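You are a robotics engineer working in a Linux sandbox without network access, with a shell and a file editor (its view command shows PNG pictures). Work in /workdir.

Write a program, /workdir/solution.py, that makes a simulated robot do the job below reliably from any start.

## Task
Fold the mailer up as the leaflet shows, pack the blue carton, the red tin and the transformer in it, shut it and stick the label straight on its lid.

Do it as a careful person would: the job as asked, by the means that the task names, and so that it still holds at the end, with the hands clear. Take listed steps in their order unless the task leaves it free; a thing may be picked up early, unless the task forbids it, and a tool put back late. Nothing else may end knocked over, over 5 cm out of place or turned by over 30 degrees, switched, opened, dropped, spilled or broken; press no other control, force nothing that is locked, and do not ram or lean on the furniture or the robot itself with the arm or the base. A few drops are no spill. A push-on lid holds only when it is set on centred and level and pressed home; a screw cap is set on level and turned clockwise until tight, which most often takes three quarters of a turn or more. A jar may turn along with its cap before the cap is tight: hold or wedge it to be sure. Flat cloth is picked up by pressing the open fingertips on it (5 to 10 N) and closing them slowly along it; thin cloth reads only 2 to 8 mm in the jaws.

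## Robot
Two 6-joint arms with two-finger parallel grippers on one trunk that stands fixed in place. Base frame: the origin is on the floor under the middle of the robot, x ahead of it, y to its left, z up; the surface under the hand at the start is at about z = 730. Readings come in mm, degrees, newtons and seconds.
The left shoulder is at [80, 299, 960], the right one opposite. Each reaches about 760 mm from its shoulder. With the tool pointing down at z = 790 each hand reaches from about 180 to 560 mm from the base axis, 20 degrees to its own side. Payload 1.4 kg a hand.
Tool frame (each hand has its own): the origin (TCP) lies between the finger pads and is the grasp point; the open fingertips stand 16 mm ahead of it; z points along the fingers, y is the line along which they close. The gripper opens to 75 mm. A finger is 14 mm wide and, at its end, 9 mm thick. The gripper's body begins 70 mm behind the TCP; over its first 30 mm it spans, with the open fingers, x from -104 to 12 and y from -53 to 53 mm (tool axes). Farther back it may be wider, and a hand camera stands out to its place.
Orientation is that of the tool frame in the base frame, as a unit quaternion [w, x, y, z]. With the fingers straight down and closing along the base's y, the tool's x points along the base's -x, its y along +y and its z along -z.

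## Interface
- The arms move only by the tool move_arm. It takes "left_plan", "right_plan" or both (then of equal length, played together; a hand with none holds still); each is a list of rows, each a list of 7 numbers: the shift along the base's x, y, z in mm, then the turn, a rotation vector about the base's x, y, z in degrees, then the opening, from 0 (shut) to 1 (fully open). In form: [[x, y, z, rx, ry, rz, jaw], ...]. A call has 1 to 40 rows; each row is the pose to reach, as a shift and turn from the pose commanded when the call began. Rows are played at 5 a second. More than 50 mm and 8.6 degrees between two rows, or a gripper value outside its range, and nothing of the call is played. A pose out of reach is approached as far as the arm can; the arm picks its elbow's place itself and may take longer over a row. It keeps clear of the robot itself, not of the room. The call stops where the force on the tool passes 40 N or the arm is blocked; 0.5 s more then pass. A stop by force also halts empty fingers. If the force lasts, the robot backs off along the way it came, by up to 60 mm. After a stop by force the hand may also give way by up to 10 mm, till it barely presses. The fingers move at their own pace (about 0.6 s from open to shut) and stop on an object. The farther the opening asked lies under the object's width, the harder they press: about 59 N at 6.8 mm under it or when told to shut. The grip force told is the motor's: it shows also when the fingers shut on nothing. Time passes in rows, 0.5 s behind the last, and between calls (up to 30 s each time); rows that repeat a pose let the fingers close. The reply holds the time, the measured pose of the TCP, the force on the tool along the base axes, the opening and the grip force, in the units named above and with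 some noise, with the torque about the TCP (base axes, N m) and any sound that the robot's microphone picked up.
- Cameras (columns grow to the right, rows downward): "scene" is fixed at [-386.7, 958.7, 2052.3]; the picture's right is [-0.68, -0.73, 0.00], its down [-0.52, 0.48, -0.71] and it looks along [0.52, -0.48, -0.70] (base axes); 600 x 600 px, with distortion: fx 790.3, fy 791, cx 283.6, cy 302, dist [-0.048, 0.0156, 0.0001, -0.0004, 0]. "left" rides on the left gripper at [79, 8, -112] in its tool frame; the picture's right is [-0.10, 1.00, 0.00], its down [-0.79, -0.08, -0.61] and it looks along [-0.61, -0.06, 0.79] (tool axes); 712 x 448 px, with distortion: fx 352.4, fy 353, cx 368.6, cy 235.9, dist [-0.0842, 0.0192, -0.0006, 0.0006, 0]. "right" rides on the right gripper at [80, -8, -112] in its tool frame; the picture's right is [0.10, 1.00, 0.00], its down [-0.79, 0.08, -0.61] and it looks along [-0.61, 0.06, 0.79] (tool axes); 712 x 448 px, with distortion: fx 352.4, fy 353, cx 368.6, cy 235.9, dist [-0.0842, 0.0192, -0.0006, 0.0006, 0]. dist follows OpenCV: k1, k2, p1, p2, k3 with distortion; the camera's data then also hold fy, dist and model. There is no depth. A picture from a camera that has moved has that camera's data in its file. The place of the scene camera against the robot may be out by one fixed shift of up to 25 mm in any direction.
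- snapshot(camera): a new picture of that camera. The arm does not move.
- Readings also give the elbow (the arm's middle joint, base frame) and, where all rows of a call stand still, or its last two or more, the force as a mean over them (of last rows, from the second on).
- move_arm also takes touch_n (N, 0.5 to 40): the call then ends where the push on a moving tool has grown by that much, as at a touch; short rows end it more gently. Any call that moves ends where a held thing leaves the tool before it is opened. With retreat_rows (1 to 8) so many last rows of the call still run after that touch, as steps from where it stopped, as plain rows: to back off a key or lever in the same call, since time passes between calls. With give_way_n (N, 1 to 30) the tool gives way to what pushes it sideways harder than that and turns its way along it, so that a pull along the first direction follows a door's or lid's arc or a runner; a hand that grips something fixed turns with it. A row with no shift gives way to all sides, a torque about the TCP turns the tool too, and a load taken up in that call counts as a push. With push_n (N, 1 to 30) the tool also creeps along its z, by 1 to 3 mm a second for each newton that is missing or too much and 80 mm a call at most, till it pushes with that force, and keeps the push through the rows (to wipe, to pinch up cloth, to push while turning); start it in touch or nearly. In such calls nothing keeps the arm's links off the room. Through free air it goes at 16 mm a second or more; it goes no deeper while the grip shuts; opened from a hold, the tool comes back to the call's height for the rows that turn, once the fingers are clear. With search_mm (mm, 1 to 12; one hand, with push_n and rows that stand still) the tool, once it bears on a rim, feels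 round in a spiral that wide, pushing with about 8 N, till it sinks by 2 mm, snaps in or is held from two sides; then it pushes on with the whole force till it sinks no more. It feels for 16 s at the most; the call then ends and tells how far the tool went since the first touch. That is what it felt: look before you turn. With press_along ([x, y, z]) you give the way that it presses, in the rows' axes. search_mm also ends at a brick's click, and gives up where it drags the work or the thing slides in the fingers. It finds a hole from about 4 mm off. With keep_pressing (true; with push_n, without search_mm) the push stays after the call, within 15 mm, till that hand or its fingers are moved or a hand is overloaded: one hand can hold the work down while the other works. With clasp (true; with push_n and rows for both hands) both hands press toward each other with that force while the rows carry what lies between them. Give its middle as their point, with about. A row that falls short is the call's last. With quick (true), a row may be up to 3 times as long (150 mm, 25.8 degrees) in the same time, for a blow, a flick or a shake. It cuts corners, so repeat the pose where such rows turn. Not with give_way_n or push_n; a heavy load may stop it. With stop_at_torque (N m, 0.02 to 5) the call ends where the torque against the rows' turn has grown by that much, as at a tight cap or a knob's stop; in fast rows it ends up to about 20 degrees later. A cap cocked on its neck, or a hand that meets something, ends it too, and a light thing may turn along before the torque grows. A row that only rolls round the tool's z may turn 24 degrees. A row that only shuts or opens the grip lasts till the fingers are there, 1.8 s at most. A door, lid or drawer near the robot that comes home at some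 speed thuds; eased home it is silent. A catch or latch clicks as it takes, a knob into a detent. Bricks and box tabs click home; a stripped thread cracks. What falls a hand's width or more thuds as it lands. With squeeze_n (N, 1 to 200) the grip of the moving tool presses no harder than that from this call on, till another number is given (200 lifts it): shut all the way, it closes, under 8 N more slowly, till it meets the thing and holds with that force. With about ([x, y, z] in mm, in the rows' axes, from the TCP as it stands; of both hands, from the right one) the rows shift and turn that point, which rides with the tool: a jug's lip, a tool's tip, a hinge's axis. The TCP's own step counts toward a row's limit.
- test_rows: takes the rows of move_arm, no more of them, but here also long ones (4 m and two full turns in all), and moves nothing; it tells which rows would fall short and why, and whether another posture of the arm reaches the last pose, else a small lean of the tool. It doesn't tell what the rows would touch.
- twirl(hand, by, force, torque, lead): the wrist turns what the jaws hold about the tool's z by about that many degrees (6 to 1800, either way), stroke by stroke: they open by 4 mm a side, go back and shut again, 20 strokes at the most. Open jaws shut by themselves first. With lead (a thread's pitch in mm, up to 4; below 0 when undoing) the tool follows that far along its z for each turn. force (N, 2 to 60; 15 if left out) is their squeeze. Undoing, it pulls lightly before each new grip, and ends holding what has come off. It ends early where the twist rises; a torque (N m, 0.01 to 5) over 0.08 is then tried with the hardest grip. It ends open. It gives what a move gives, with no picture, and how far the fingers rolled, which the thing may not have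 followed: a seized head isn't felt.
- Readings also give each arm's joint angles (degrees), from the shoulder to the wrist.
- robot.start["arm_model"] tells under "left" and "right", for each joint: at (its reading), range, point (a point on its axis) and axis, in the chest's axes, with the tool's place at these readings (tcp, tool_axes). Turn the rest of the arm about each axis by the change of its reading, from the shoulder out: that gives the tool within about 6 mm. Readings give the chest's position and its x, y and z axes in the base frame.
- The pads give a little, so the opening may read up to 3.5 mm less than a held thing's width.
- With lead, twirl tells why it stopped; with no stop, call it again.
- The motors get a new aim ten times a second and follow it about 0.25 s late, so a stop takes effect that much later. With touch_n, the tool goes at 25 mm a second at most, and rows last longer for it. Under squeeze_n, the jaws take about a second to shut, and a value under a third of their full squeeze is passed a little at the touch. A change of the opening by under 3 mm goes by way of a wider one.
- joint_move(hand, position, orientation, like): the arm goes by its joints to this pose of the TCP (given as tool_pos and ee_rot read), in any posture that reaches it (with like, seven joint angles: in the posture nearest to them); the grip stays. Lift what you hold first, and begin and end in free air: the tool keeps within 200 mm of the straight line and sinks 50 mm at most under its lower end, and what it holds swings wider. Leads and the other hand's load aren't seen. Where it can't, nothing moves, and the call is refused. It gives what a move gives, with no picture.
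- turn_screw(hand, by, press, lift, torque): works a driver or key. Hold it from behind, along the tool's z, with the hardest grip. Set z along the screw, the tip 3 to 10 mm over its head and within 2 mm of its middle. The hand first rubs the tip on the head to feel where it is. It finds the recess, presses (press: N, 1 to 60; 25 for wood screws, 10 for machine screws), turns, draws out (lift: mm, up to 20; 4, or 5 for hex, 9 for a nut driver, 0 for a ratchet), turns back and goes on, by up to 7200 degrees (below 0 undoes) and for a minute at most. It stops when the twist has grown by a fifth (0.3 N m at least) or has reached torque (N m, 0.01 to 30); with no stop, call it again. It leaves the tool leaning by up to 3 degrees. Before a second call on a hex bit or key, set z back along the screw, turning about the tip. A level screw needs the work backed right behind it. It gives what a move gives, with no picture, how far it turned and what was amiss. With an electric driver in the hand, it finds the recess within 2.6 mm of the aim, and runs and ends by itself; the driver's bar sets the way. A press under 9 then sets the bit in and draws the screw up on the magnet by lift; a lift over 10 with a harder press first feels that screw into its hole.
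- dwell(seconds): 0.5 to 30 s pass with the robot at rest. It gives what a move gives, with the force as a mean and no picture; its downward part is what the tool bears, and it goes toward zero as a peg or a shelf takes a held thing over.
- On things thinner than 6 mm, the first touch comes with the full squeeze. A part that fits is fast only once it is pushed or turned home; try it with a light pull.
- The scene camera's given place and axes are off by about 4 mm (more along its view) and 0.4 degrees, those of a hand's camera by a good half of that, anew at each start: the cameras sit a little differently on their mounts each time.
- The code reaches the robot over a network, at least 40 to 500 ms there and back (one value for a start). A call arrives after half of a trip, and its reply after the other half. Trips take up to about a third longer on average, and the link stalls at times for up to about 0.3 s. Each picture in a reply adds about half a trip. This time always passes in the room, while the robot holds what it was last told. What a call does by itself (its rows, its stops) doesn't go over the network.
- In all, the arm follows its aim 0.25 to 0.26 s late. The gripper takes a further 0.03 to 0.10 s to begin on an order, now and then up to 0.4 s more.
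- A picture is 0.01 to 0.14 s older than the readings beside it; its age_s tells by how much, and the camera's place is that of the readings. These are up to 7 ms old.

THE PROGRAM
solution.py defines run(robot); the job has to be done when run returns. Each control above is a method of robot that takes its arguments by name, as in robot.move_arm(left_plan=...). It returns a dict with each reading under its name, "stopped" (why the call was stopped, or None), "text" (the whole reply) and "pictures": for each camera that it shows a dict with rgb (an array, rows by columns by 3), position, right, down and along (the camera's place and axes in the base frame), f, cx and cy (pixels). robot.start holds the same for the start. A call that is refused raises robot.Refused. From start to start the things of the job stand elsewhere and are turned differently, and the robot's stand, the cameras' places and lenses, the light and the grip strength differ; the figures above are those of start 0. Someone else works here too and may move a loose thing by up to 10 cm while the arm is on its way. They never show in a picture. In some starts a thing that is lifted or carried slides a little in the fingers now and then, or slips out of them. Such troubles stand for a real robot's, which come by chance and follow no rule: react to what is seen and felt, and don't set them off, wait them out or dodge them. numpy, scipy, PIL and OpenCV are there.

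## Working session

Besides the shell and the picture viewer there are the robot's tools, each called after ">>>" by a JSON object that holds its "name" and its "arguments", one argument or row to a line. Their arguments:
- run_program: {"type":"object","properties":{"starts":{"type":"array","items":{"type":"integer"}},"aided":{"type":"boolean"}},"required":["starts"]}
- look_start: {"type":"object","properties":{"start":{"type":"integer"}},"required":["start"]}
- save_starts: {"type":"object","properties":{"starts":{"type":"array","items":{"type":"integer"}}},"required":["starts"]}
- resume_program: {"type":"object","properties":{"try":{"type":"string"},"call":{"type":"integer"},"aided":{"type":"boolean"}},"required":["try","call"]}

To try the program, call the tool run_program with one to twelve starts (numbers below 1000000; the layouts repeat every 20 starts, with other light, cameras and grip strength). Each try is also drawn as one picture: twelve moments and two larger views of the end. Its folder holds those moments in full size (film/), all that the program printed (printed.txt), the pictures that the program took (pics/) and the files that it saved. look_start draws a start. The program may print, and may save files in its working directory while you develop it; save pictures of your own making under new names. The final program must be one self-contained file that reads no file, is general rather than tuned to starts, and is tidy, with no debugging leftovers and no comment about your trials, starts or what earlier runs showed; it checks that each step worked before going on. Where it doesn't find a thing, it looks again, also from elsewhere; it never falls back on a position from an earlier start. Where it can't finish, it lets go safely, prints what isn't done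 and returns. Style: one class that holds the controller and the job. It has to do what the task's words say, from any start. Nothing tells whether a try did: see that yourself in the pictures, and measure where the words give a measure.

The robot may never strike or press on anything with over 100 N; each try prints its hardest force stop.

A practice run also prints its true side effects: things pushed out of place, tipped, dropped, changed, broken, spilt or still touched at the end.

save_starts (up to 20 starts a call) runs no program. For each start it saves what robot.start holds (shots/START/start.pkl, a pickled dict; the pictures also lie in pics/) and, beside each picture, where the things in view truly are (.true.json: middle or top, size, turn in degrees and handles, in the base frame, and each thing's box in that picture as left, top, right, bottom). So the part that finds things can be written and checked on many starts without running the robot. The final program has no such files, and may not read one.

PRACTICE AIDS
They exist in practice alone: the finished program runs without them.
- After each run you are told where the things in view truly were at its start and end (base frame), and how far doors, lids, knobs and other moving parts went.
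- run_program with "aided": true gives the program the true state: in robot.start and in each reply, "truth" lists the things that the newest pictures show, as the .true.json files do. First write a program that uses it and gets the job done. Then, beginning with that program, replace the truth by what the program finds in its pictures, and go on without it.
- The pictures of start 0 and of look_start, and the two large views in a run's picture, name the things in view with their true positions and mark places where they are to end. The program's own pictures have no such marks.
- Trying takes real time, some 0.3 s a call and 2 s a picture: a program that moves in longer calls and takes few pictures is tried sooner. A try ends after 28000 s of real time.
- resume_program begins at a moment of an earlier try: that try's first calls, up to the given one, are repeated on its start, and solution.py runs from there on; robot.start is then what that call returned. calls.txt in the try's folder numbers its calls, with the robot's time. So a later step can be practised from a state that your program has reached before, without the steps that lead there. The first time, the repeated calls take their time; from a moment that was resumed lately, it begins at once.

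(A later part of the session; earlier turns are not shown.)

```bash
cd /workdir; cat src/d_fold.py
```

```text
    # ---- holding and feeling

    def check(self, holds, otherwise):
        if not holds:
            raise self.Failed(otherwise)

    def has_card(self, hand):
        return 0.7 < self.width(hand) < 6

    def hold_down(self, hand, place, rot, over, force=22, level=CARD):
        """Presses on a lying panel with the shut fingers."""
        corner = min(((x, y, TIP) for x in (-6, 7) for y in (-7.5, 7.5)), key=lambda p: (rot @ p)[2])

        def tip(z, share=0.0):
            return self.at([*place, level + z], rot, 0, corner, (0, 0, -share * force))

        depth = 2
        self.reach(hand, [tip(z) for z in (over, 20, 12, 5, 2, -1)] + [tip(-depth, 0.7)], hold=1)
        for _ in range(4):
            missing = force - self.state[hand + "_wrist_force"][2]
            if missing < 4:
                break
            depth += missing / 5
            self.go(hand, [tip(-depth, 0.7)], step=2, hold=1)

    def hold_floor(self, hand):
        self.hold_down(hand, (-41, 47 * SIDE[hand]), self.tilt(-2, 21 * SIDE[hand], -86 * SIDE[hand]), 128)

    def leave_floor(self, hand):
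        here = self.here(hand)
        self.go(hand, [self.moved(here, [4 * (z > 0), SIDE[hand] * y, z]) for y, z in ((0, 0), (0, 20), (25, 90), (110, 130))])

    def feel_board(self, hand, at_height, on_tool):
        """The height at which a fingertip's corner meets the board."""
        self.go(hand, [at_height(6)])
        for z in np.arange(0, -8, -1.5):
            self.go(hand, [at_height(z)], step=2, hold=1)
            if self.state[hand + "_wrist_force"][2] > 4.5:
                break
        return self.fingertip(hand, on_tool)[2]

    def overshoot(self, hand):
        """How far the fingertips stand beyond their waypoint, in the mailer's axes."""
        (pos, rot), goal = self.pose(hand), self.goal[hand]
        return (pos - goal.pos + TIP * (rot - goal.rot)[:, 2]) @ self.turn(z=self.box[2])

    def follow(self, hand):
        """Takes the mailer to be where the hand that holds it has got to."""
        self.box[:2] = self.placed(self.overshoot(hand))[:2]
        self.goal[hand] = None

    # ---- front and back wall

    def front_grip(self, front, jaw=0.0, back=0.0, out=0.0, centred=False):
        """The right hand at the front wall's edge. Past the wrist's reach the jaws open and one finger presses on."""
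        over = max(0, front - 122)
        jaw = max(jaw, 3 + 0.45 * over if over else 0)
        point = self.on("front", {"back": back, "front": front}, (-103.5 - 0.7 * out, 25 - 0.7 * out, 0), lying="back")
        return self.at(point + [0.1 * over, 0, 0], self.tilt(back + front - over - 90, -52, 90), jaw,
                       (0, max(CARD, 0 if centred else jaw) / 2, TIP), np.array([6.75, 0, -13.5]) * min(1, over / 20))

    def ear_grip(self, back, jaw=0.0, tool=None, out=0.0, centred=False):
        """The left hand at the flat left ear of the back wall, which it turns the wall by."""
        tool = back if tool is None else tool
        over = max(0, tool - 122)
        jaw = max(jaw, 3 + 0.45 * over if over else 0)
        centred = centred or not jaw
        point = self.on("left back ear", {"back": back}, (101, 108 + out, centred * CARD / 2))
        return self.at(point - [0.1 * over, 0, 0], self.tilt(90 - tool + over, 32, 90), jaw,
                       (0, 0 if centred else -jaw / 2, TIP), np.array([-4, 0, -6]) * min(1, over / 8))

    def lift_floor(self):
        """With the back wall held down, rolls the floor up by the front edge; ends with that edge pinched.

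        A first small lift leaves the edge a little off the board, and tells where it gives under the finger."""
        low, high, corner = self.tilt(-4, -34, 90), self.tilt(-27.3, -36, 71.7), (7, WIDE / 2, TIP)

        def flat(x, z, force=0.0):
            return self.at([x, 20, z], low, WIDE, corner, (force, 0, 0))

        def lifted(angle, share=1.0, sink=0.0):
            point = self.on("front", {"back": angle, "front": angle / 4}, (sink - 117.5, 20, 0), lying="back")
            return self.at(point + [1 + give * np.interp(angle, [40, 75], [1, 0]), 0, board - 2],
                           self.blend(low, high, (angle - 25) / 35), WIDE, corner,
                           (share * np.interp(angle, [20, 45, 65], [7, 5, 2]), 0, 0))

        self.reach("right", [flat(-110, 70), flat(-121, 30)])
        board, give = self.feel_board("right", lambda z: flat(-121, z), corner), 0
        self.go("right", [flat(-121, board - 1)] + [flat(-116, board - 1, 7)] * 2 + [lifted(a) for a in (2, 5, 10, 16, 16)], step=10)
        give = self.overshoot("right")[0]
        if give > 11:
            self.go("right", [flat(-110, 70)])
            return False
        self.go("right", [lifted(a) for a in (19, 22, 22, 15, 8)] + [flat(-119, 4), flat(-122, 2), flat(-122, board - 2.5)], hold=1)
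        self.go("right", [flat(-121, board - 1)] + [flat(give - 116, board - 1, 7)] * 2 + [lifted(a) for a in (2, 5, 10, 16)], step=10)
        self.go("right", [lifted(a, 1, max(0, a - 62)) for a in (22, 28, 34, 41, 48, 56, 64, 70, 76, 82)])
        self.wait(5)
        self.go("right", [lifted(a, 0.3, 20) for a in (70, 60, 50)])
        self.go("right", [self.front_grip(3, jaw, back=52) for jaw in (WIDE, 45, 19)])
        self.go("right", [self.front_grip(3, back=52)], hold=3)
        return self.has_card("right")

    def make_room(self):
        """Pushes a blank that lies close to the robot outward, by the near edges of its inner walls."""
        way = min(NEAREST - self.box[0], 28)
        corner = {hand: (7, 7.5 * SIDE[hand], TIP) for hand in HANDS}

        def tip(hand, x, z):
            return self.at([x, SIDE[hand] * 185, z], self.tilt(3, 8 * SIDE[hand], -90 * SIDE[hand]), 0, corner[hand])

        if way > 4:
            self.move({h: self.via(h, tip(h, 0, 0).rot) + [tip(h, -62, 90), tip(h, -62, 20)] for h in HANDS})
            board = {h: self.feel_board(h, lambda z: tip(h, -62, z), corner[h]) for h in HANDS}
            self.both(lambda h: [tip(h, -62, board[h]), tip(h, way - 53, board[h]), tip(h, way - 60, 4), tip(h, way - 62, 40)], step=8)
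            self.box[0] += way
            self.locate()

    def raise_front(self):
        for _ in range(3):
            self.make_room()
            self.hold_down("left", (95, 70), self.tilt(16, 37.2, -100.4), 78)
            lifted = any(self.lift_floor() for _ in range(3))
            here = self.here("left")
            self.go("left", [here, self.moved(here, back=30), self.moved(here, [-45, 70, 50], back=35)])
            if lifted:
                break
            self.locate(("back", "lid"))
        self.check(lifted, "the front edge could not be lifted")
        path = [self.front_grip(front, back=back) for back, front in ((45, 12), (35, 28), (25, 45), (15, 63), (6, 80), (0, 90))]
        self.box[0] = min(self.box[0], self.home[0] + 4)
        self.go("right", path + [self.front_grip(a) for a in (92, 100, 112, 122)], hold=1)
        self.follow("right")
        self.go("right", [self.front_grip(a) for a in (127, 132, 138, 144, 149)], hold=1)
        self.wait(8)
        self.go("right", [self.front_grip(a, 16.5) for a in (144, 138, 130, 123, 115, 107, 99)]
                + [self.front_grip(88, 16.5, centred=True)])
        self.go("right", [self.front_grip(88, jaw, centred=True) for jaw in (7.5, 0)], hold=2)
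        self.folds.update(front=84, back=40)
        self.check(self.has_card("right"), "the front wall did not stay in the hand")

    def raise_back(self):
        beside = self.ear_grip(40, WIDE, 80, out=60, centred=True)
        self.reach("left", [self.moved(beside, [0, 0, 60])]
                   + [self.ear_grip(45, 56, 77, out, centred=True) for out in (40, 0)], hold=1)
        self.go("left", [self.ear_grip(back, jaw, max(75, back)) for back, jaw in (
            (40, 45), (50, 34), (60, 22.5), (70, 15), (80, 9), (82, 0))], hold=3)
        self.check(self.has_card("left"), "the back wall's ear was missed")
        self.go("right", [self.front_grip(88, jaw, out=out, centred=True) for jaw, out in (
            (7.5, 0), (16.5, 0), (16.5, 50), (16.5, 110))] + [self.parked("right")])
        self.go("left", [self.ear_grip(a) for a in (90, 100, 111, 122)], hold=1)
        self.follow("left")
        self.go("left", [self.ear_grip(a) for a in (127, 132, 138, 143)], hold=1)
        self.wait(8)
        self.go("left", [self.ear_grip(a, 16.5) for a in (138, 130, 123, 114, 105, 96)]
                + [self.ear_grip(a, jaw, out=out, centred=True) for a, jaw, out in ((85, 22.5, 0), (80, 30, 0), (80, 30, 70))])
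        self.folds.update(back=74)
        self.locate(("front", "back", "lid"))
        self.check(self.folds["front"] > 70 and self.folds["back"] > 55, "the front and back wall do not stand")

    # ---- side walls

    def fold_ear(self, hand, wall):
        """Sweeps an ear in with the pad of one finger, well past square so that it stays in.

        The jaws answer sooner than the arm, so their orders trail by a waypoint, or the finger would slip off the ear's tip."""
        ear, side, end = f"{hand} {wall} ear", SIDE[hand], 1 if wall == "back" else -1
        opening, postures = EAR_SWEEP[ear]

        def sweep(angle, share=1.0, up=0.0, jaw=None):
            folds = {**self.folds, ear: angle}
            gap = np.interp(angle, [20, 90, 102, 114], [opening, 10, 10, 0])
            point = end * np.interp(angle, [0, 70, 100, 150], [71, 79, 80, 78]), side * 136, -4.5
            rot = self.tilt(*(np.interp(angle, (-8, 40, 90, 150), column) for column in zip(*postures)))
            return self.at(self.on(ear, folds, point) + [0, 0, up], rot, gap if jaw is None else jaw,
                           (0, -end * (gap / 2 + 3.75), 14),
                           share * np.interp(angle, [0, 20, 160], [0, 1.5, 2.5]) * self.normal(ear, folds))

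        start = sweep(-8 if wall == "back" else -14, 0)
        self.reach(hand, [self.moved(start, [end * x, side * y, z]) for x, y, z in (
            (5, 42, 95), (10, 30, 35), (10, 8, 8), (0, 0, 0))])
        path = [sweep(a) for a in (0, 10, 20, 32, 45, 60, 75, 90, 102, 114, 126, 138, 155)]
        self.go(hand, [now._replace(jaw=before.jaw) for before, now in zip([start] + path, path)], hold=18)
        up = -10 if hand == "left" else 0
        back = [sweep(a, share, up * k, 0) for a, share, k in (
            (140, 0.5, 0.2), (125, 0.3, 0.7), (110, 0.1, 1), (95, 0, 1), (78, 0, 1), (78, 0, 1), (78, 0, 1))]
        self.go(hand, back + [self.moved(back[-1], [-8, side * 25, 10]), self.moved(back[-1], [-10, side * 45, 60])])
        self.folds[ear] = 91

    def secure_ear(self, hand, wall):
        """Folds an ear in, again if need be, till the hand's camera sees that it no longer stands out."""
        ear = f"{hand} {wall} ear"
        for _ in range(3):
            self.fold_ear(hand, wall)
            self.reach(hand, [self.lookout(hand)], hold=1)
            if self.support([self.look(hand)], {ear: 90}, {ear: 5}) > 0:
                return
            self.folds[ear] = 15
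            self.leave_floor(OTHER[hand])
            self.locate(("front", "back", "lid", ear))
            self.hold_floor(OTHER[hand])
        raise self.Failed(f"the {ear} did not stay in")

    def slide_out(self):
        """Squares the mailer up by its front wall, far enough from the robot for the wrists to have room."""
        def grip(front, jaw=0.0, out=0.0):
            return self.front_grip(front, jaw, out=out, centred=True)

        self.reach("right", [grip(88, 34, 110), grip(86, 34, 50), grip(86, 34), grip(88, 22.5), grip(88, 11), grip(88)], hold=3)
        self.check(self.has_card("right"), "the front wall was missed")
        self.box = np.array([max(352, self.home[0]), self.home[1], 0])
        self.go("right", [self.moved(grip(90), [0, 0, 3])], step=8, hold=2)
        self.go("right", [grip(90, 7.5), grip(90, 16.5), grip(90, 16.5, 50), grip(90, 16.5, 110)])

    def side_folds(self, hand, outer, top, inner):
        return {hand + " outer": outer, hand + " top": top, hand + " inner": inner}

    def at_edge(self, hand, y, z, force=0.0):
        """The shut fingers beside a lying side, with their inner corner at this distance from the middle and this height."""
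        side = SIDE[hand]
        return self.at([-6, side * y, z], self.tilt(-16, 2 * side, 0), 0, (7, -7.5 * side, TIP), (0, -side * force, 0))

    def crease_side(self, hand):
        """Lifts the side's far edge by friction, so that it stays up far enough for a finger to get under it."""
        side, tip = SIDE[hand], partial(self.at_edge, hand)

        def edge(outer, top, inner, force=5.0, sink=1.5):
            point = self.on(hand + " inner", self.side_folds(hand, outer, top, inner), (0, side * 215.6, CARD / 2))
            return tip(side * point[1] - give, board + point[2] - CARD / 2 - sink, force)

        def catch():
            return [tip(221.5, board - 1)] + [tip(215 - give, board - 1, 5)] * 2 + [edge(1, 1, 1), edge(3, 3, 2), edge(5, 5, 4)]

        board, give = self.feel_board(hand, partial(tip, 222), (7, -7.5 * side, TIP)), 0
        self.go(hand, catch() + [edge(8, 7, 6)], step=10, hold=1)
        give = -side * self.overshoot(hand)[1] - 1.5
        if give > 9:
            return False
        self.go(hand, [tip(214, 15, 3), tip(220, 4), tip(223, 2), tip(223, board - 2.5)], hold=1)
        self.go(hand, catch() + [edge(7, 10, 7), edge(8, 20, 10, 4, 2.5), edge(8, 33, 12, 4, 3), edge(8, 48, 14, 3, 3)], step=10, hold=6)
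        self.go(hand, [edge(5, 38, 8, 1, 3), edge(0, 27, 2, 0, 3), tip(222, 26)], step=10)
        return True

    def rolling(self, hand, outer, curl, gap=0.0, out=0.0):
        """The inner finger on the inner wall as the side rises and curls in."""
        side, angle = SIDE[hand], outer + curl
        folds = self.side_folds(hand, outer, 0.75 * curl, 0.25 * curl)
        point = self.on(hand + " inner", folds, (-10, side * (158.5 + np.interp(angle, [36, 100, 240], [48, 38, 42])), -4.5))
        push = self.normal(hand + " inner", folds) * np.interp(angle, [30, 60, 130, 240], [0, 2, 2.5, 3])
        push[1] *= np.interp(angle, [100, 130], [1, 0])
        rot = self.turn(x=-side * np.interp(angle, [60, 130], [26, 30])) @ self.tilt(-np.interp(angle, [70, 170], [14, 19]), 0, 0)
        return self.at(point + [0, side * out, 0], rot, gap, (0, -side * (gap / 2 + 3.75), 12), push)

    def curl_side(self, hand):
        """Opens the jaws to straddle the outer wall, and curls the inner wall over."""
        self.go(hand, [self.rolling(hand, 85, 58, gap) for gap in (30, 44, 57)], step=12, hold=1)
        self.go(hand, [self.rolling(hand, 85, 72, 57), self.rolling(hand, 85, 90, 53.9)], step=12)

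    def closing(self, hand, curl, lean, depth, clear=1.0, force=2.5):
        """One finger outside the outer wall, the other on the inner wall as it swings down."""
        side, top = SIDE[hand], min(95, curl - 35)
        folds = self.side_folds(hand, 89, top, curl - top)
< truncated lines 262-268 >
...side * (gap / 2 + 3.75), 12),
                       self.normal(hand + " inner", folds) * [force, 0, force])

    def raise_side(self, hand):
        """Nudges aside what lies at the side's far edge, gets a finger under it and carries the side up till its outer wall stands."""
        def low(outer, by, out=0.0):
            return self.moved(self.rolling(hand, outer, 40, out=out), [0, 0, -by])

        self.reach(hand, [self.at_edge(hand, y, z) for y, z in ((205, 110), (205, 50), (205, 7), (238, 7), (222, 7))], step=20)
        for _ in range(3):
            if self.crease_side(hand):
                self.go(hand, [low(-6, -10, 22), low(-6, 8, 22), low(-6, 8, 11)])
                self.go(hand, [low(0, 8, 3), low(8, 6), low(18, 4), low(32, 2)] + [self.rolling(hand, *angles) for angles in (
                    (46, 40), (60, 40), (75, 40), (84, 44), (85, 55, 18))], step=12)
                views = [self.look(h) for h in HANDS]
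                if self.support(views, self.side_folds(hand, 83, 40, 15), self.side_folds(hand, 10, 20, 5)) > 0:
                    return
            self.go(hand, [self.moved(self.here(hand), [0, 20 * SIDE[hand], 50]), self.at_edge(hand, 222, 110), self.at_edge(hand, 222, 60)])
        raise self.Failed(f"the {hand} side did not come up")

    def square_walls(self):
        """The left hand pushes the front wall upright and holds the back wall so, which lowers the ears' tips."""
        rot, here = self.tilt(-2, 25, -86), self.here("left")

        def behind(front, up=0.0):
            return self.at(self.on("front", {"front": front}, (-105, 55, -4.5)) + [0, 0, up], rot, 0, (0, 3.75, 14))

        self.go("left", [here, self.moved(here, [8, 0, 20]), self.moved(here, [8, 20, 75]), behind(55, 45), behind(60)])
        self.go("left", [behind(a) for a in (70, 80, 87, 92)], hold=1)
        self.go("left", [behind(80), behind(70), behind(66, 60), self.at([-50, 170, 150], rot)])
        self.reach("left", [self.moved(self.ear_grip(70, 60, 80, 60, centred=True), [0, 0, 60])]
                   + [self.ear_grip(72, 52, 80, out, centred=True) for out in (40, 0)], hold=1)
        self.go("left", [self.ear_grip(66, 34, 80), self.ear_grip(76, 19, 82), self.ear_grip(86, 9),
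                         self.ear_grip(88), self.ear_grip(89)], hold=3)
        self.check(self.has_card("left"), "the back wall's ear was missed")

    def latch_side(self, hand):
        """Swings the inner wall down, squeezes it to the outer wall and draws it down till its tabs click."""
        self.go(hand, [self.closing(hand, *pose) for pose in (
            (102, 27, 42), (112, 22, 43), (124, 12, 45), (135, 3, 47), (146, -5, 49), (156, -10, 50))], step=12)
        home = self.closing(hand, 181, -9, 48, clear=0, force=0)
        shut = home._replace(jaw=0)
        self.clicked = False
        self.go(hand, [self.closing(hand, 164, -10, 50), self.closing(hand, 171, -10, 49), self.closing(hand, 177, -10, 48, -1),
                       home._replace(jaw=home.jaw - 2.25), shut], hold=4, squeeze_n=45)
        self.go(hand, [shut], hold=4, squeeze_n=8)
        for depth, force in ((2, 5), (4, 9), (6, 12)):
            self.go(hand, [self.moved(shut, [0, 0, -depth])._replace(push=force * shut.rot[:, 2])], hold=2)
            if self.clicked:
                break
        self.go(hand, [self.here(hand, 0), self.here(hand, 26)], hold=2, squeeze_n=200)
        free = self.here(hand, 52)._replace(rot=self.turn(z=self.box[2]) @ self.tilt(-21, 0, 0))
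        self.go(hand, [self.moved(free, [-5, 0, z]) for z in (8, 70, 110)])
        self.folds.update(self.side_folds(hand, 89, 82, 98), front=86, back=88)

    def seat_side(self, hand):
        """Checks that a rolled wall stands, and presses its top down level. Where no click was heard, it is looked at once more."""
        def above(z, force=0.0):
            return self.at([-18, SIDE[hand] * 88.5, z], self.tilt(-21, 0, 0), 0, (7, 0, TIP), (0, 0, -force))

        def stands():
            return self.support(self.locate(("front", "back", "lid")), {}, self.side_folds(hand, 55, 60, 45)) > 0

        self.check(stands(), f"the {hand} wall did not latch")
        self.reach(hand, [above(130), above(80)])
        lag = self.settle(hand, above(68), tries=2) * [1, 1, 0]
        self.go(hand, [self.moved(above(z, force), lag) for z, force in ((65, 0), (62, 0), (60, 8), (58, 14), (56, 20))], hold=4)
        self.go(hand, [above(66), above(110)])
        self.folds.update(self.side_folds(hand, 89.5, 87, 93))
        self.check(self.clicked or stands(), f"the {hand} wall came open again")

    def fold_right_ears(self):
        self.hold_floor("left")
        self.secure_ear("right", "back")
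        self.leave_floor("left")
        self.slide_out()
        self.locate(("front", "back", "lid"))

    def fold_right_side(self):
        self.hold_floor("left")
        self.secure_ear("right", "front")
        self.raise_side("right")
        self.square_walls()
        self.curl_side("right")
        self.latch_side("right")
        self.go("left", [self.ear_grip(a, jaw, out=out, centred=True) for a, jaw, out in (
            (88, 11, 0), (87, 22.5, 0), (87, 30, 0), (87, 30, 70))])
        self.seat_side("right")

    def fold_left_side(self):
        self.hold_floor("right")
        for wall in ("back", "front"):
            self.secure_ear("left", wall)
        self.raise_side("left")
        self.curl_side("left")
        self.leave_floor("right")
        self.latch_side("left")
        self.seat_side("left")

    # ---- the lid

    def fold_wings(self):
        """Pinches both wings up, then squeezes them against the lid so that they stay square to it."""
        def posture(hand):
            return self.tilt(0, 47, -90) if hand == "left" else self.tilt(0, -50, 90)

        def wing(hand, angle, x, y, z):
            return self.on(hand + " wing", {**self.folds, hand + " wing": angle}, (x, SIDE[hand] * y, z))

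        def pinch(hand, angle, jaw=0.0, back=0.0):
            rot = self.turn(z=SIDE[hand] * angle) @ posture(hand)
            return self.moved(self.at(wing(hand, angle, 187.5, 118, CARD / 2), rot, jaw), back=back)

        def claw(hand, angle, force=0.0, gap=42.0, out=0.0):
            return self.at(wing(hand, angle, 185.5, 115, 0) + [0, SIDE[hand] * out, 0], posture(hand), gap,
                           (-6, -SIDE[hand] * gap / 2, TIP), (0, -SIDE[hand] * force, 0))

        def release(hand, gap, out=0.0):
            point = self.on("lid", self.folds, (185.5, SIDE[hand] * 56, -gap / 12)) + [0, SIDE[hand] * out, 0.4 * out]
            return self.at(point, posture(hand), gap, (-6, SIDE[hand] * gap / 2, TIP))

        caught, empty = {}, HANDS
        for rest in (0, 50, 25):
            self.move({h: [pinch(h, rest, 45, back=70), pinch(h, rest, 45)] for h in empty}, hold=1)
            self.move({h: [pinch(h, rest, 22.5), pinch(h, rest)] for h in empty}, hold=3)
            caught |= {h: rest for h in empty if self.has_card(h)}
            empty = [h for h in empty if h not in caught]
            if not empty:
                break
            self.move({h: [pinch(h, rest, 45)] * 3 + [pinch(h, rest, 45, back=70)] for h in empty})
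        self.check(not empty, "a wing of the lid was missed")
        self.both(lambda h: [pinch(h, max(angle, caught[h])) for angle in (15, 30, 45, 60, 72, 84)], hold=8)
        self.both(lambda h: [pinch(h, 70), pinch(h, 55), pinch(h, 48, 11), pinch(h, 46, 22.5), pinch(h, 46, 22.5, 50)])
        self.both(lambda h: [claw(h, 35, out=45), claw(h, 35, out=8)], hold=1)
        self.both(lambda h: [claw(h, *pose) for pose in ((45, 1), (60, 2), (75, 3), (90, 4), (105, 4))], step=12, hold=1)
        self.both(lambda h: [claw(h, *pose) for pose in ((118, 4, 36), (130, 3, 29), (141, 2.5, 23), (152, 2, 15.5 + 1.5 * SIDE[h]))],
                  step=12, hold=1)
        self.wait(2)
        self.both(lambda h: [release(h, *pose) for pose in ((30,), (50,), (70,), (70,), (70,), (70, 40), (70, 100))], step=20)
        self.folds.update({hand + " wing": 88 for hand in HANDS})
        views = self.locate(("lid", "flap"))
        self.check(all(self.support(views, {}, {hand + " wing": 45}) > 0 for hand in HANDS), "the lid's wings did not stay in")

    def bend_flap(self):
        """Pinches the tuck flap over and presses it on with the rear finger; tells whether it went down far enough."""
        def grip(flap, jaw=0.0, back=0.0):
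            point = self.on("flap", {**self.folds, "flap": flap}, (276, -35, CARD / 2))
            return self.moved(self.at(point, self.tilt(-flap, -54, 90), jaw, (0, 0, 12)), back=back)

        def press(flap, tool, force, jaw=60.0):
            point = self.on("flap", {**self.folds, "flap": flap}, (274, -35, 0))
            return self.at(point, self.tilt(-tool, -54, 90), jaw, (0, -jaw / 2, TIP), (0.27 * force, 0, -force))

        def height():
            return self.fingertip("right", (0, -30, TIP))[2]

        rest = self.folds["flap"]
        self.reach("right", [grip(rest, 50, back=70), grip(rest, 50)], hold=1)
        self.go("right", [grip(rest, 22.5), grip(rest)], hold=3)
        if not self.has_card("right"):
            self.go("right", [grip(rest, 50)] * 3 + [grip(rest, 50, back=70)])
            return False
        self.go("right", [grip(a) for a in (15, 30, 45, 60, 74) if a > rest], hold=1)
        self.go("right", [press(77, 74, force, jaw) for jaw, force in ((7.5, 3), (22.5, 4.5), (37.5, 4.5), (60, 4.5))], hold=1)
        self.go("right", [press(87, 68, 5), press(99, 62, 5.3), press(112, 56, 5.3)], hold=1)
        bears = height() > 150
        for force in np.arange(6, 13, 0.8):
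            if height() > 168:
                self.go("right", [press(112, 56, force)], hold=1)
        self.wait(4)
        bent = bears and height() < 168
        self.go("right", [press(100, 56, 3.5), press(80, 56, 1), press(58, 56, 0), self.moved(press(45, 52, 0), back=70)])
        self.folds["flap"] = 68 if bent else 36
        return bent

    def crease_flap(self):
        for _ in range(3):
            bent = self.bend_flap()
            self.locate(("lid",))
            if bent:
                return
        raise self.Failed("the tuck flap did not stay bent")

    def lid_folds(self, lid, flap=0.0):
        """The folds with the lid leaning this far from upright; it takes the back wall along at first."""
        back = np.interp(lid, [5, 35], [86.5, 91])
        return {"back": back, "lid": lid + 90 - back, "flap": flap}

    def on_flap(self, lid, flap, gap, push=(0, 0, 0), reach=38.0, slant=None):
        """The right hand astride the lid's ridge, with its front finger on the flap."""
        point = self.on("flap", self.lid_folds(lid, flap), (232 + reach, -25, 0))
        pitch = max(-30, lid - (slant or 90 - flap / 2))
        return self.at(point, self.turn(z=-5 - self.box[2]) @ self.tilt(-pitch, -66, 90), gap, (7, gap / 2, TIP), push)

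    def on_lid(self, lid, force=0.0):
        """The left hand's shut fingers on the lid."""
        folds = self.lid_folds(lid)
        return self.at(self.on("lid", folds, (204, 40, 0)), self.tilt(0, 40, -90), 0, (6, -5, TIP), force * self.normal("lid", folds))

    def lean_lid(self, rest):
        """Leans an upright lid by its flap, pressing down so that the mailer neither slides nor tips."""
        self.go("right", [self.on_flap(rest + lean, flap, 56, (-0.3 * force, 0, -force), slant=30 + lean)
                          for lean, flap, force in ((1, 66, 0.4), (6, 78, 2), (11, 85, 3), (16, 88, 3.3))], step=10, hold=1)
        self.go("right", [self.on_flap(lid, 88, 56, (0, 0, -3)) for lid in np.linspace(rest + 16, 48, 5)[1:]], step=10, hold=1)

    def tuck_flap(self):
        """The left hand bears on the lid while the right one pushes the flap in behind the front wall."""
        def pushed(lid, flap, reach=38.0):
            force = np.interp(flap, [55, 114], [0, 4]) * self.normal("flap", self.lid_folds(lid, flap))
            return self.on_flap(lid, flap, 68, force, reach)

        def borne(lid):
            return self.on_lid(lid, np.interp(lid - rest, [3, 40], [0, 2.3]))

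        rest = self.folds["back"] + self.folds["lid"] - 90
        leaned = rest < 32
        above = self.on_flap(rest, 30, 56, slant=30)
        self.reach("right", [self.moved(above, [0, -80, 30]), above])
        self.settle("right", self.on_flap(rest, 50 if leaned else 40, 56, slant=30))
        if leaned:
            self.lean_lid(rest)
        else:
            self.go("right", [pushed(rest, flap, 42) for flap in (50, 62, 75)], step=10)
        self.reach("left", [self.moved(self.on_lid(36), [0, 40, 50]), self.on_lid(36), self.on_lid(43)])
        self.go("left", [self.on_lid(48), borne(52)], step=8, hold=1)
        self.go("right", [pushed(52, flap) for flap in (88, 97, 106, 114)], step=10, hold=1)
        for steps in (((57, 38), (62, 38)), ((66, 35), (70, 29))):
            self.move({"left": [borne(lid) for lid, _ in steps], "right": [pushed(lid, 114, reach) for lid, reach in steps]},
                      step=10, hold=1)
        free = self.moved(self.on_flap(70, 80, 68, reach=29), [0, 0, 5])
        self.move({"left": [self.on_lid(74, 4)], "right": [free]}, step=10)
        self.go("right", [self.moved(free, [0, 0, 15], back=80)])

    def see_lid(self):
        """Looks how far the lid has gone; returns the views."""
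        views = self.locate(("front",))
        shapes = [{**self.folds, "lid": lid, "flap": 86 if lid > 70 else 65} for lid in (*range(3, 84, 8), 93)]
        self.folds = max(shapes, key=lambda folds: sum(self.likeness(view, self.box, folds) for view in views))
        if self.folds["lid"] < 70:
            self.box, self.folds, _ = self.fit_mailer(views, self.box, ("lid",))
        return views

    def press_lid(self, path, seconds):
        """Presses the lid down along a path of angles and forces, and leaves it free to rise again."""
        self.go("left", [self.on_lid(*pose) for pose in path], step=8, hold=1)
        self.wait(seconds)
        self.go("left", [self.on_lid(lid) for lid in (path[-1][0] - 5, 70, 50)] + [self.moved(self.on_lid(50), back=80)])

    def shut_lid(self):
        """Shuts the lid and sees that it stays. The flap holds it by its spring, so one that has let go is first bent back."""
        for force in (10, 14, 18, 18):
            if self.folds["lid"] > 45:
                self.reach("left", [self.moved(self.on_lid(42), back=80), self.on_lid(42)])
            if 45 < self.folds["lid"] < 70:
                self.press_lid([(60, 1), (72, 3), (83, 8)], 2)
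                self.see_lid()
            if self.folds["lid"] < 70:
                self.tuck_flap()
            self.press_lid([(83, 5), (87, 7), (93, force)], 6)
            self.folds.update(front=85, back=88, lid=93, flap=86)
            self.wait(30)
            self.see_lid()
            if self.folds["lid"] > 90:
                return
        raise self.Failed("the lid did not stay shut")
```

```bash
cd /workdir; cat src/e_pack.py
```

```text
    # ---- the goods

    def fit_good(self, name, views, near, least=0.3):
        """A good's pose from views of it near a place, or from a pose that is about right; None where they disagree.

        It is taken to lie flat unless it reaches over the board's edge or does not look flat."""
        good = GOODS[name]
        x, y = near[:2] - self.home[:2]
        inside = np.all(np.abs(self.local(near[:3])[:2]) < (57, 84))
        z = BOARD_Z + good.half_size[2] + CARD * inside - np.interp(x, [290, 325], [0, 11])
        yaws = range(0, 360, 30) if len(good.parts) > 1 and len(near) == 3 else [0]
        spread, yaw = ((8, 8, 3, 12, 5, 5), 0) if len(near) == 3 else ((4, 4, 3, 5, 5, 5), near[3])
        for loose in (0, 1)[int(x > 275 or y > 360):]:
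            start = near if loose and len(near) > 3 else np.r_[near[:2], z, yaw, 0, 0]
            pose, quality = self.fit_thing(views, good.parts, start, np.multiply(spread, (1, 1, loose, 1, loose, loose)), yaws)
            if quality > least:
                return pose
        return None

    def find_good(self, name):
        """Looks for a good where it was last seen, then all over the left side of the board and in the mailer."""
        colour, z = GOODS[name].parts[0].colour, BOARD_Z + 14
        places = [self.goods.pop(name)[:3]] if name in self.goods else []
        places += [self.placed([x, y, 14], self.home) for x, y in ((170, 260), (270, 160), (30, 290), (280, 340), (-60, 170))]
        for place in places + [self.placed([0, 0, 14])] + places:
            for _ in range(3):
                view = self.peek("left", place, (260, 300, 340))
                aimed, place = place, self.spot(view, colour, z, place, 260)
                if place is None or np.linalg.norm(place - aimed) < 35:
                    break
            pose = None if place is None else self.fit_good(name, [view], place)
            if pose is not None:
                self.goods[name] = pose
                return
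        raise self.Failed(f"the {name} was not found")

    def grasps(self, name):
        """The ways to grip a good, the plainest first. Skewed or rolled jaws straighten it as they close."""
        good, pose, found = GOODS[name], self.goods[name], []
        square = len(good.parts) > 1
        for turn, skew, roll, pitch in product(range(0, 360, 90 if square else 15), (0, 10, -10, 20, -20)[:5 if square else 1],
                                               (0, 9, -9), range(good.pitches[0] % 6 + 6, 76, 6)):
            heading, width = (pose[3] + turn + skew + 180) % 360 - 180, 2 * good.half_size[turn % 180 == 0]
            if abs(heading) < 125:
                awkward = abs(heading) / 10 + abs(pitch - np.clip(pitch, *good.pitches)) + 1.5 * abs(skew) + 3 * abs(roll)
                found.append((awkward, Grasp(self.turn(z=turn + skew) @ self.turn(x=roll), pitch, width,
                                             min(WIDE, width + 17 + abs(skew) / 2), 1 + abs(roll) / 4)))
        return [grasp for _, grasp in sorted(found, key=lambda pair: pair[0])]

    def over(self, name, grasp, up):
        """The open hand at some height on its way down to a good; far to the left it comes in under the bench."""
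        pose = self.goods[name]
        frame = self.attitude(pose) @ grasp.turn
        rot, away = frame @ self.tilt(-grasp.pitch, 0, 0), np.interp(up, [20, 55], [0, 0.6]) * max(0, pose[1] - self.home[1] - 285)
        return Waypoint(pose[:3] + frame @ [-GOODS[name].offset, 0, grasp.height] - rot @ GRIP + [0, -away, up], rot, grasp.jaw)

    def pick(self, name, blocked, confirmed):
        """Grips a good and lifts it; returns the tool's pitch on it and where it sits in the hand, or None.

        A last look from close by has to show it in its place, unless that place is confirmed already.
        The tool's orientation is added to the blocked ones where it meets something on the way down."""
        def over(up, jaw=None):
            return self.over(name, grasp, up)._replace(jaw=grasp.jaw if jaw is None else jaw)

        def room_of(choice):
            if any(np.linalg.norm(self.turn_between(rot, self.over(name, choice, 0).rot)) < 20 for rot in blocked):
                return -99
            return min(self.room("left", self.over(name, choice, up), boxes) for up in (0, 20, 45, 80))

        boxes = self.obstacles(but=name)
        room, grasp = self.best(self.grasps(name), room_of)
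        self.check(room > -6, f"the {name} lies out of the hand's reach")
        try:
            self.travel("left", over(80))
            lag = self.settle("left", over(40), tolerance=1.5, tries=2)
            pose = self.fit_good(name, [self.look("left")], self.goods[name])
            if pose is not None and np.linalg.norm(pose[:3] - self.goods[name][:3]) < 12:
                self.goods[name] = pose
            elif not confirmed:
                self.go("left", [over(80)])
                return None
            self.go("left", [self.moved(over(up), lag) for up in (35, 20, 0)], step=8, hold=1)
            self.check(self.pose("left")[0][2] - over(0).pos[2] < 11, "the hand stopped short")
        except self.Failed:
            blocked.append(over(0).rot)
            self.go("left", [self.moved(self.here("left"), [0, -10, 25]), over(80)])
            self.resync()
            return None
        self.go("left", [self.moved(over(0, 0), lag)], hold=5, squeeze_n=30)
        pos, rot = self.pose("left")
        if abs(self.width("left") + 1 - grasp.width) > 5:
            self.go("left", [self.moved(over(0), lag)] * 2 + [over(up) for up in (20, 45, 80)], squeeze_n=200)
            return None
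        self.go("left", [over(up, 0) for up in (20, 45, 80)], step=20)
        return grasp.pitch, (self.goods[name][:3] - pos) @ rot * [1, 0, 1]

    def stow(self, name, pitch, held):
        """Sets a good down in its place in the mailer, or beside it for a new grip where this one does not suit.

        Tells whether it was then seen in its place."""
        good, width = GOODS[name], self.width("left")
        (x, y), tool, lean, rest = good.slot, np.clip(pitch, *good.pitches), -good.slot[1] / 5, CARD
        if abs(pitch - tool) > 13:
            others = [self.local(pose[:3])[:2] for other, pose in self.goods.items() if other != name]
            x, y = max(((20, 225), (120, 240), (20, 300)), key=lambda spot: min(110, *np.linalg.norm(np.subtract(others, spot), axis=1)))
            tool, lean, rest = np.clip(pitch, 15, 47), 0, 0
        rest += good.half_size[2] + 0.5 + 0.6 * good.half_size[0] * (abs(self.sin(pitch - tool)) + abs(self.sin(lean)))

        def put(ahead, z, jaw=0.0):
            return self.at([x + ahead, y, z], self.turn(x=-lean) @ self.tilt(-tool, 0, 0), jaw, held)

        self.travel("left", put(-26, 130), holding=name, hold=2)
        if self.width("left") < width - 6 or width < 20:
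            return False
        lag = self.settle("left", put(-6, 80), tolerance=1.5, tries=2)
        self.go("left", [self.moved(put(*place), lag) for place in ((-6, 45), (-5, rest + 6))], step=15)
        self.go("left", [self.moved(put(0, rest), lag)], step=3, hold=1)
        self.go("left", [self.moved(put(*place, width + 6), lag) for place in [(0, rest)] * 3 + [(-3, 35), (-4, 90), (-26, 130)]],
                squeeze_n=200)
        self.goods[name] = np.r_[self.placed([x, y, rest]), self.box[2], 0, 0]
        self.travel("left", self.lookout("left"))
        views = self.locate(("lid",))
        pose = self.fit_good(name, [views[int(y > 0)]], self.goods[name][:3], least=0.18) if (x, y) == good.slot else None
        if pose is not None:
            self.goods[name] = pose
        return pose is not None

    def stowed(self, name):
        """Whether a good lies flat in its place, clear of where the lid's flap and wings go."""
        good, pose = GOODS[name], self.goods[name]
        corners = self.local(np.vstack([part.corners for part in good.parts]) @ self.attitude(pose).T + pose[:3])
        return (np.abs(self.local(pose[:3])[:2] - good.slot).max() < 16 and corners[:, 0].min() > -51
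                and np.abs(corners[:, 1]).max() < 76 and corners[:, 2].max() < 34)

    def pack(self, name):
        blocked, confirmed = [], False
        for _ in range(7):
            if not self.stowed(name):
                place, grip = self.goods[name][:3], self.pick(name, blocked, confirmed)
                if not (grip and self.stow(name, *grip)):
                    self.find_good(name)
                confirmed = np.linalg.norm(self.goods[name][:3] - place) < 6
        self.check(self.stowed(name), f"the {name} could not be packed")

    def pack_goods(self):
        self.reach("right", [self.lookout("right")])
        middle = self.placed([170, 260, 14], self.home)
        view = self.peek("left", middle, (340,))
        self.see_bench(view)
        spots = {name: self.spot(view, good.parts[0].colour, middle[2], middle, 260) for name, good in GOODS.items()}
        self.goods = {name: np.r_[spot, 0, 0, 0] for name, spot in spots.items() if spot is not None}
        for name in reversed(GOODS):
            self.find_good(name)
        for name in GOODS:
            self.pack(name)
        self.travel("left", self.lookout("left"))

    # ---- the label

    def see_label(self, place, yaw):
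        """The pose of the label where it lies level around a place, or None."""
        view = self.peek("right", place, (220, 260))
        place = self.spot(view, "white", place[2], place, 110)
        if place is None:
            return None
        pose, quality = self.fit_thing([view], LABEL, np.r_[place, yaw, 0, 0], (4, 4, 0, 4, 0, 0))
        return pose if quality > 0.5 else None

    def take_label(self):
        """Pinches the end of the label that overhangs its feeder, and peels it off."""
        def grip(ahead, up, jaw=0.0):
            turn = self.turn(z=pose[3])
            rot = turn @ self.tilt(-60, 0, 90)
            return Waypoint(pose[:3] + turn @ [ahead - 45, 0, up] - TIP * rot[:, 2], rot, jaw)

        poses = (self.see_label(self.placed([x, y, 75], self.home), self.home[2])
                 for x, y in ((170, -275), (120, -220), (200, -320), (170, -275)))
        pose = next((pose for pose in poses if pose is not None), None)
        self.check(pose is not None, "the label was not found on its feeder")
        self.go("right", [grip(-50, 100, 30), grip(-35, 45, 30), grip(-25, 12, 30)])
        lag = self.settle("right", grip(11, 0, 30))
        self.go("right", [self.moved(grip(11, 0, jaw), lag) for jaw in (15, 0)], hold=4)
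        self.go("right", [grip(9, 10), grip(4, 25), grip(-5, 50), grip(-20, 80)], step=8)

    def label_in_hand(self):
        """Shows the label to the left camera; returns its turn in the jaws and the place of its held end there, or None."""
        rot, tip = self.tilt(-50, 0, 90), self.placed([-20, LABEL_AT[1], 150])
        self.go("right", [Waypoint(tip + [0, 0, 20] - TIP * rot[:, 2], rot, 0), Waypoint(tip - TIP * rot[:, 2], rot, 0)])
        self.go("left", [self.gaze(tip + [75, -12, -24], self.tilt(-6, 12, -90), 280)._replace(jaw=0)], hold=1)
        pos, rot = self.pose("right")
        start = np.r_[pos + TIP * rot[:, 2] + self.turn(y=46) @ [34, 0, 0], 0, 0, 46]
        pose, quality = self.fit_thing([self.look("left")], LABEL, start, (3, 4, 0, 5, 0, 3))
        self.go("left", [self.lookout("left")._replace(jaw=0)])
        return (pose[3], (pose[:3] - 34 * self.attitude(pose)[:, 0] - pos) @ rot * [1, 0, 1]) if quality > 0.4 else None

    def lay_label(self, skew, held):
        """Sets the label's far end on the lid, bends the rest down after it, and pins it while the sticky finger lets go."""
        def grip(x, z, jaw=0.0):
            return self.at([x, LABEL_AT[1], z], self.tilt(-50, 0, 90) @ self.turn(y=skew), jaw, held)

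        along, path = (np.arange(50) + 0.5) / 50, []
        for slope, loose in ((46, 79), (36, 79), (26, 79), (16, 79), (8, 79), (0, 79), (0, 50), (0, 35)):
            bend = slope + (40 - slope) * along ** 2
            path.append((LABEL_AT[0] - 34 + loose * (1 - self.cos(bend).mean()), 61.5 + loose * self.sin(bend).mean()))
        lag = self.settle("right", grip(path[0][0], path[0][1] + 6))
        x, z = path[-1]
        self.go("right", [self.moved(grip(*p), lag) for p in path], step=5, hold=1)
        self.hold_down("left", (LABEL_AT[0] + 22, LABEL_AT[1]), self.tilt(14, 24, -90), 75, force=8, level=60)
        self.go("right", [self.moved(grip(x, z + 2, 7.5), lag), self.moved(grip(x, z + 5, 15), lag)], hold=2)
        self.go("right", [grip(x - 8, z + 5, 15), grip(x - 20, z + 8, 15), grip(x - 22, z + 30, 15)], step=5)
        self.go("left", [self.moved(self.here("left"), [0, 0, z]) for z in (0, 15)] + [self.lookout("left")._replace(jaw=0)])
        self.go("right", [grip(-40, 140, 15), self.lookout("right")])

    def label_on_lid(self, views):
        """Whether the views show the label straight in its place."""
        pose, quality = self.fit_thing(views, LABEL, np.r_[self.placed([*LABEL_AT, 60]), self.box[2], 0, 0], (4, 4, 0, 4, 0, 0))
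        return quality > 0.5 and abs(pose[3] - self.box[2]) < 5 and np.linalg.norm(self.local(pose[:3])[:2] - LABEL_AT) < 12

    def press_label(self):
        """Dabs the label down all over with both fingertips, from its middle line outward."""
        def tip(x, jaw, z, force=0.0):
            return self.at([LABEL_AT[0] + x, LABEL_AT[1], z], self.tilt(-3, 0, 0), jaw, (4, 0, TIP), (0, 0, -force))

        self.go("right", [self.parked("right")])
        self.reach("left", [tip(0, 0, 115), tip(37, 0, 75)])
        for jaw, way in ((0, -1), (26, 1), (52, -1)):
            self.go("left", [tip(x, jaw, z, force) for x in way * np.linspace(-37, 37, 6)
                             for z, force in ((69, 0), (64, 0), (60, 4), (59.5, 6), (59.5, 6), (69, 0), (69, 0))])
        self.go("left", [tip(-20, 52, 130)])

    def stick_label(self):
        for _ in range(3):
            self.take_label()
            grip = self.label_in_hand()
            if grip:
                break
        self.check(grip, "the label did not come off its feeder")
        for _ in range(3):
            if grip:
                self.lay_label(*grip)
                grip = not self.label_on_lid(self.locate()) and self.label_in_hand()
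        self.press_label()
        views = self.see_lid()
        self.check(self.folds["lid"] > 90, "the lid came open again")
        self.check(self.label_on_lid(views), "the label does not lie straight in its place")

    # ---- the job

    def steps(self):
        return [("finding the mailer", self.calibrate), ("the front wall", self.raise_front), ("the back wall", self.raise_back),
                ("the right ears", self.fold_right_ears), ("the right wall", self.fold_right_side),
                ("the left wall", self.fold_left_side), ("packing the goods", self.pack_goods),
                ("the lid's wings", self.fold_wings), ("the tuck flap", self.crease_flap),
                ("shutting the lid", self.shut_lid), ("the label", self.stick_label)]

    def withdraw(self):
        """Lets go and takes both hands up and away."""
        for hand in HANDS:
            for path in ([self.here(hand, max(30, self.width(hand)))] * 3,
                         [self.moved(self.here(hand, max(30, self.width(hand))), [0, 0, 60], back=50)], [self.parked(hand)]):
                try:
                    self.go(hand, path, squeeze_n=200)
                except (self.Failed, self.robot.Refused):
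                    pass

    def work(self):
        steps = self.steps()
        for k, (name, step) in enumerate(steps):
            try:
                step()
            except Exception as reason:
                print(f"Stopped: {reason}. Not done: {', '.join(name for name, _ in steps[k:])}.")
                self.withdraw()
                return
        self.both(lambda hand: [self.parked(hand)])
        print("The mailer is folded, packed, shut and labelled.")


def run(robot):
    Packer(robot).work()
```

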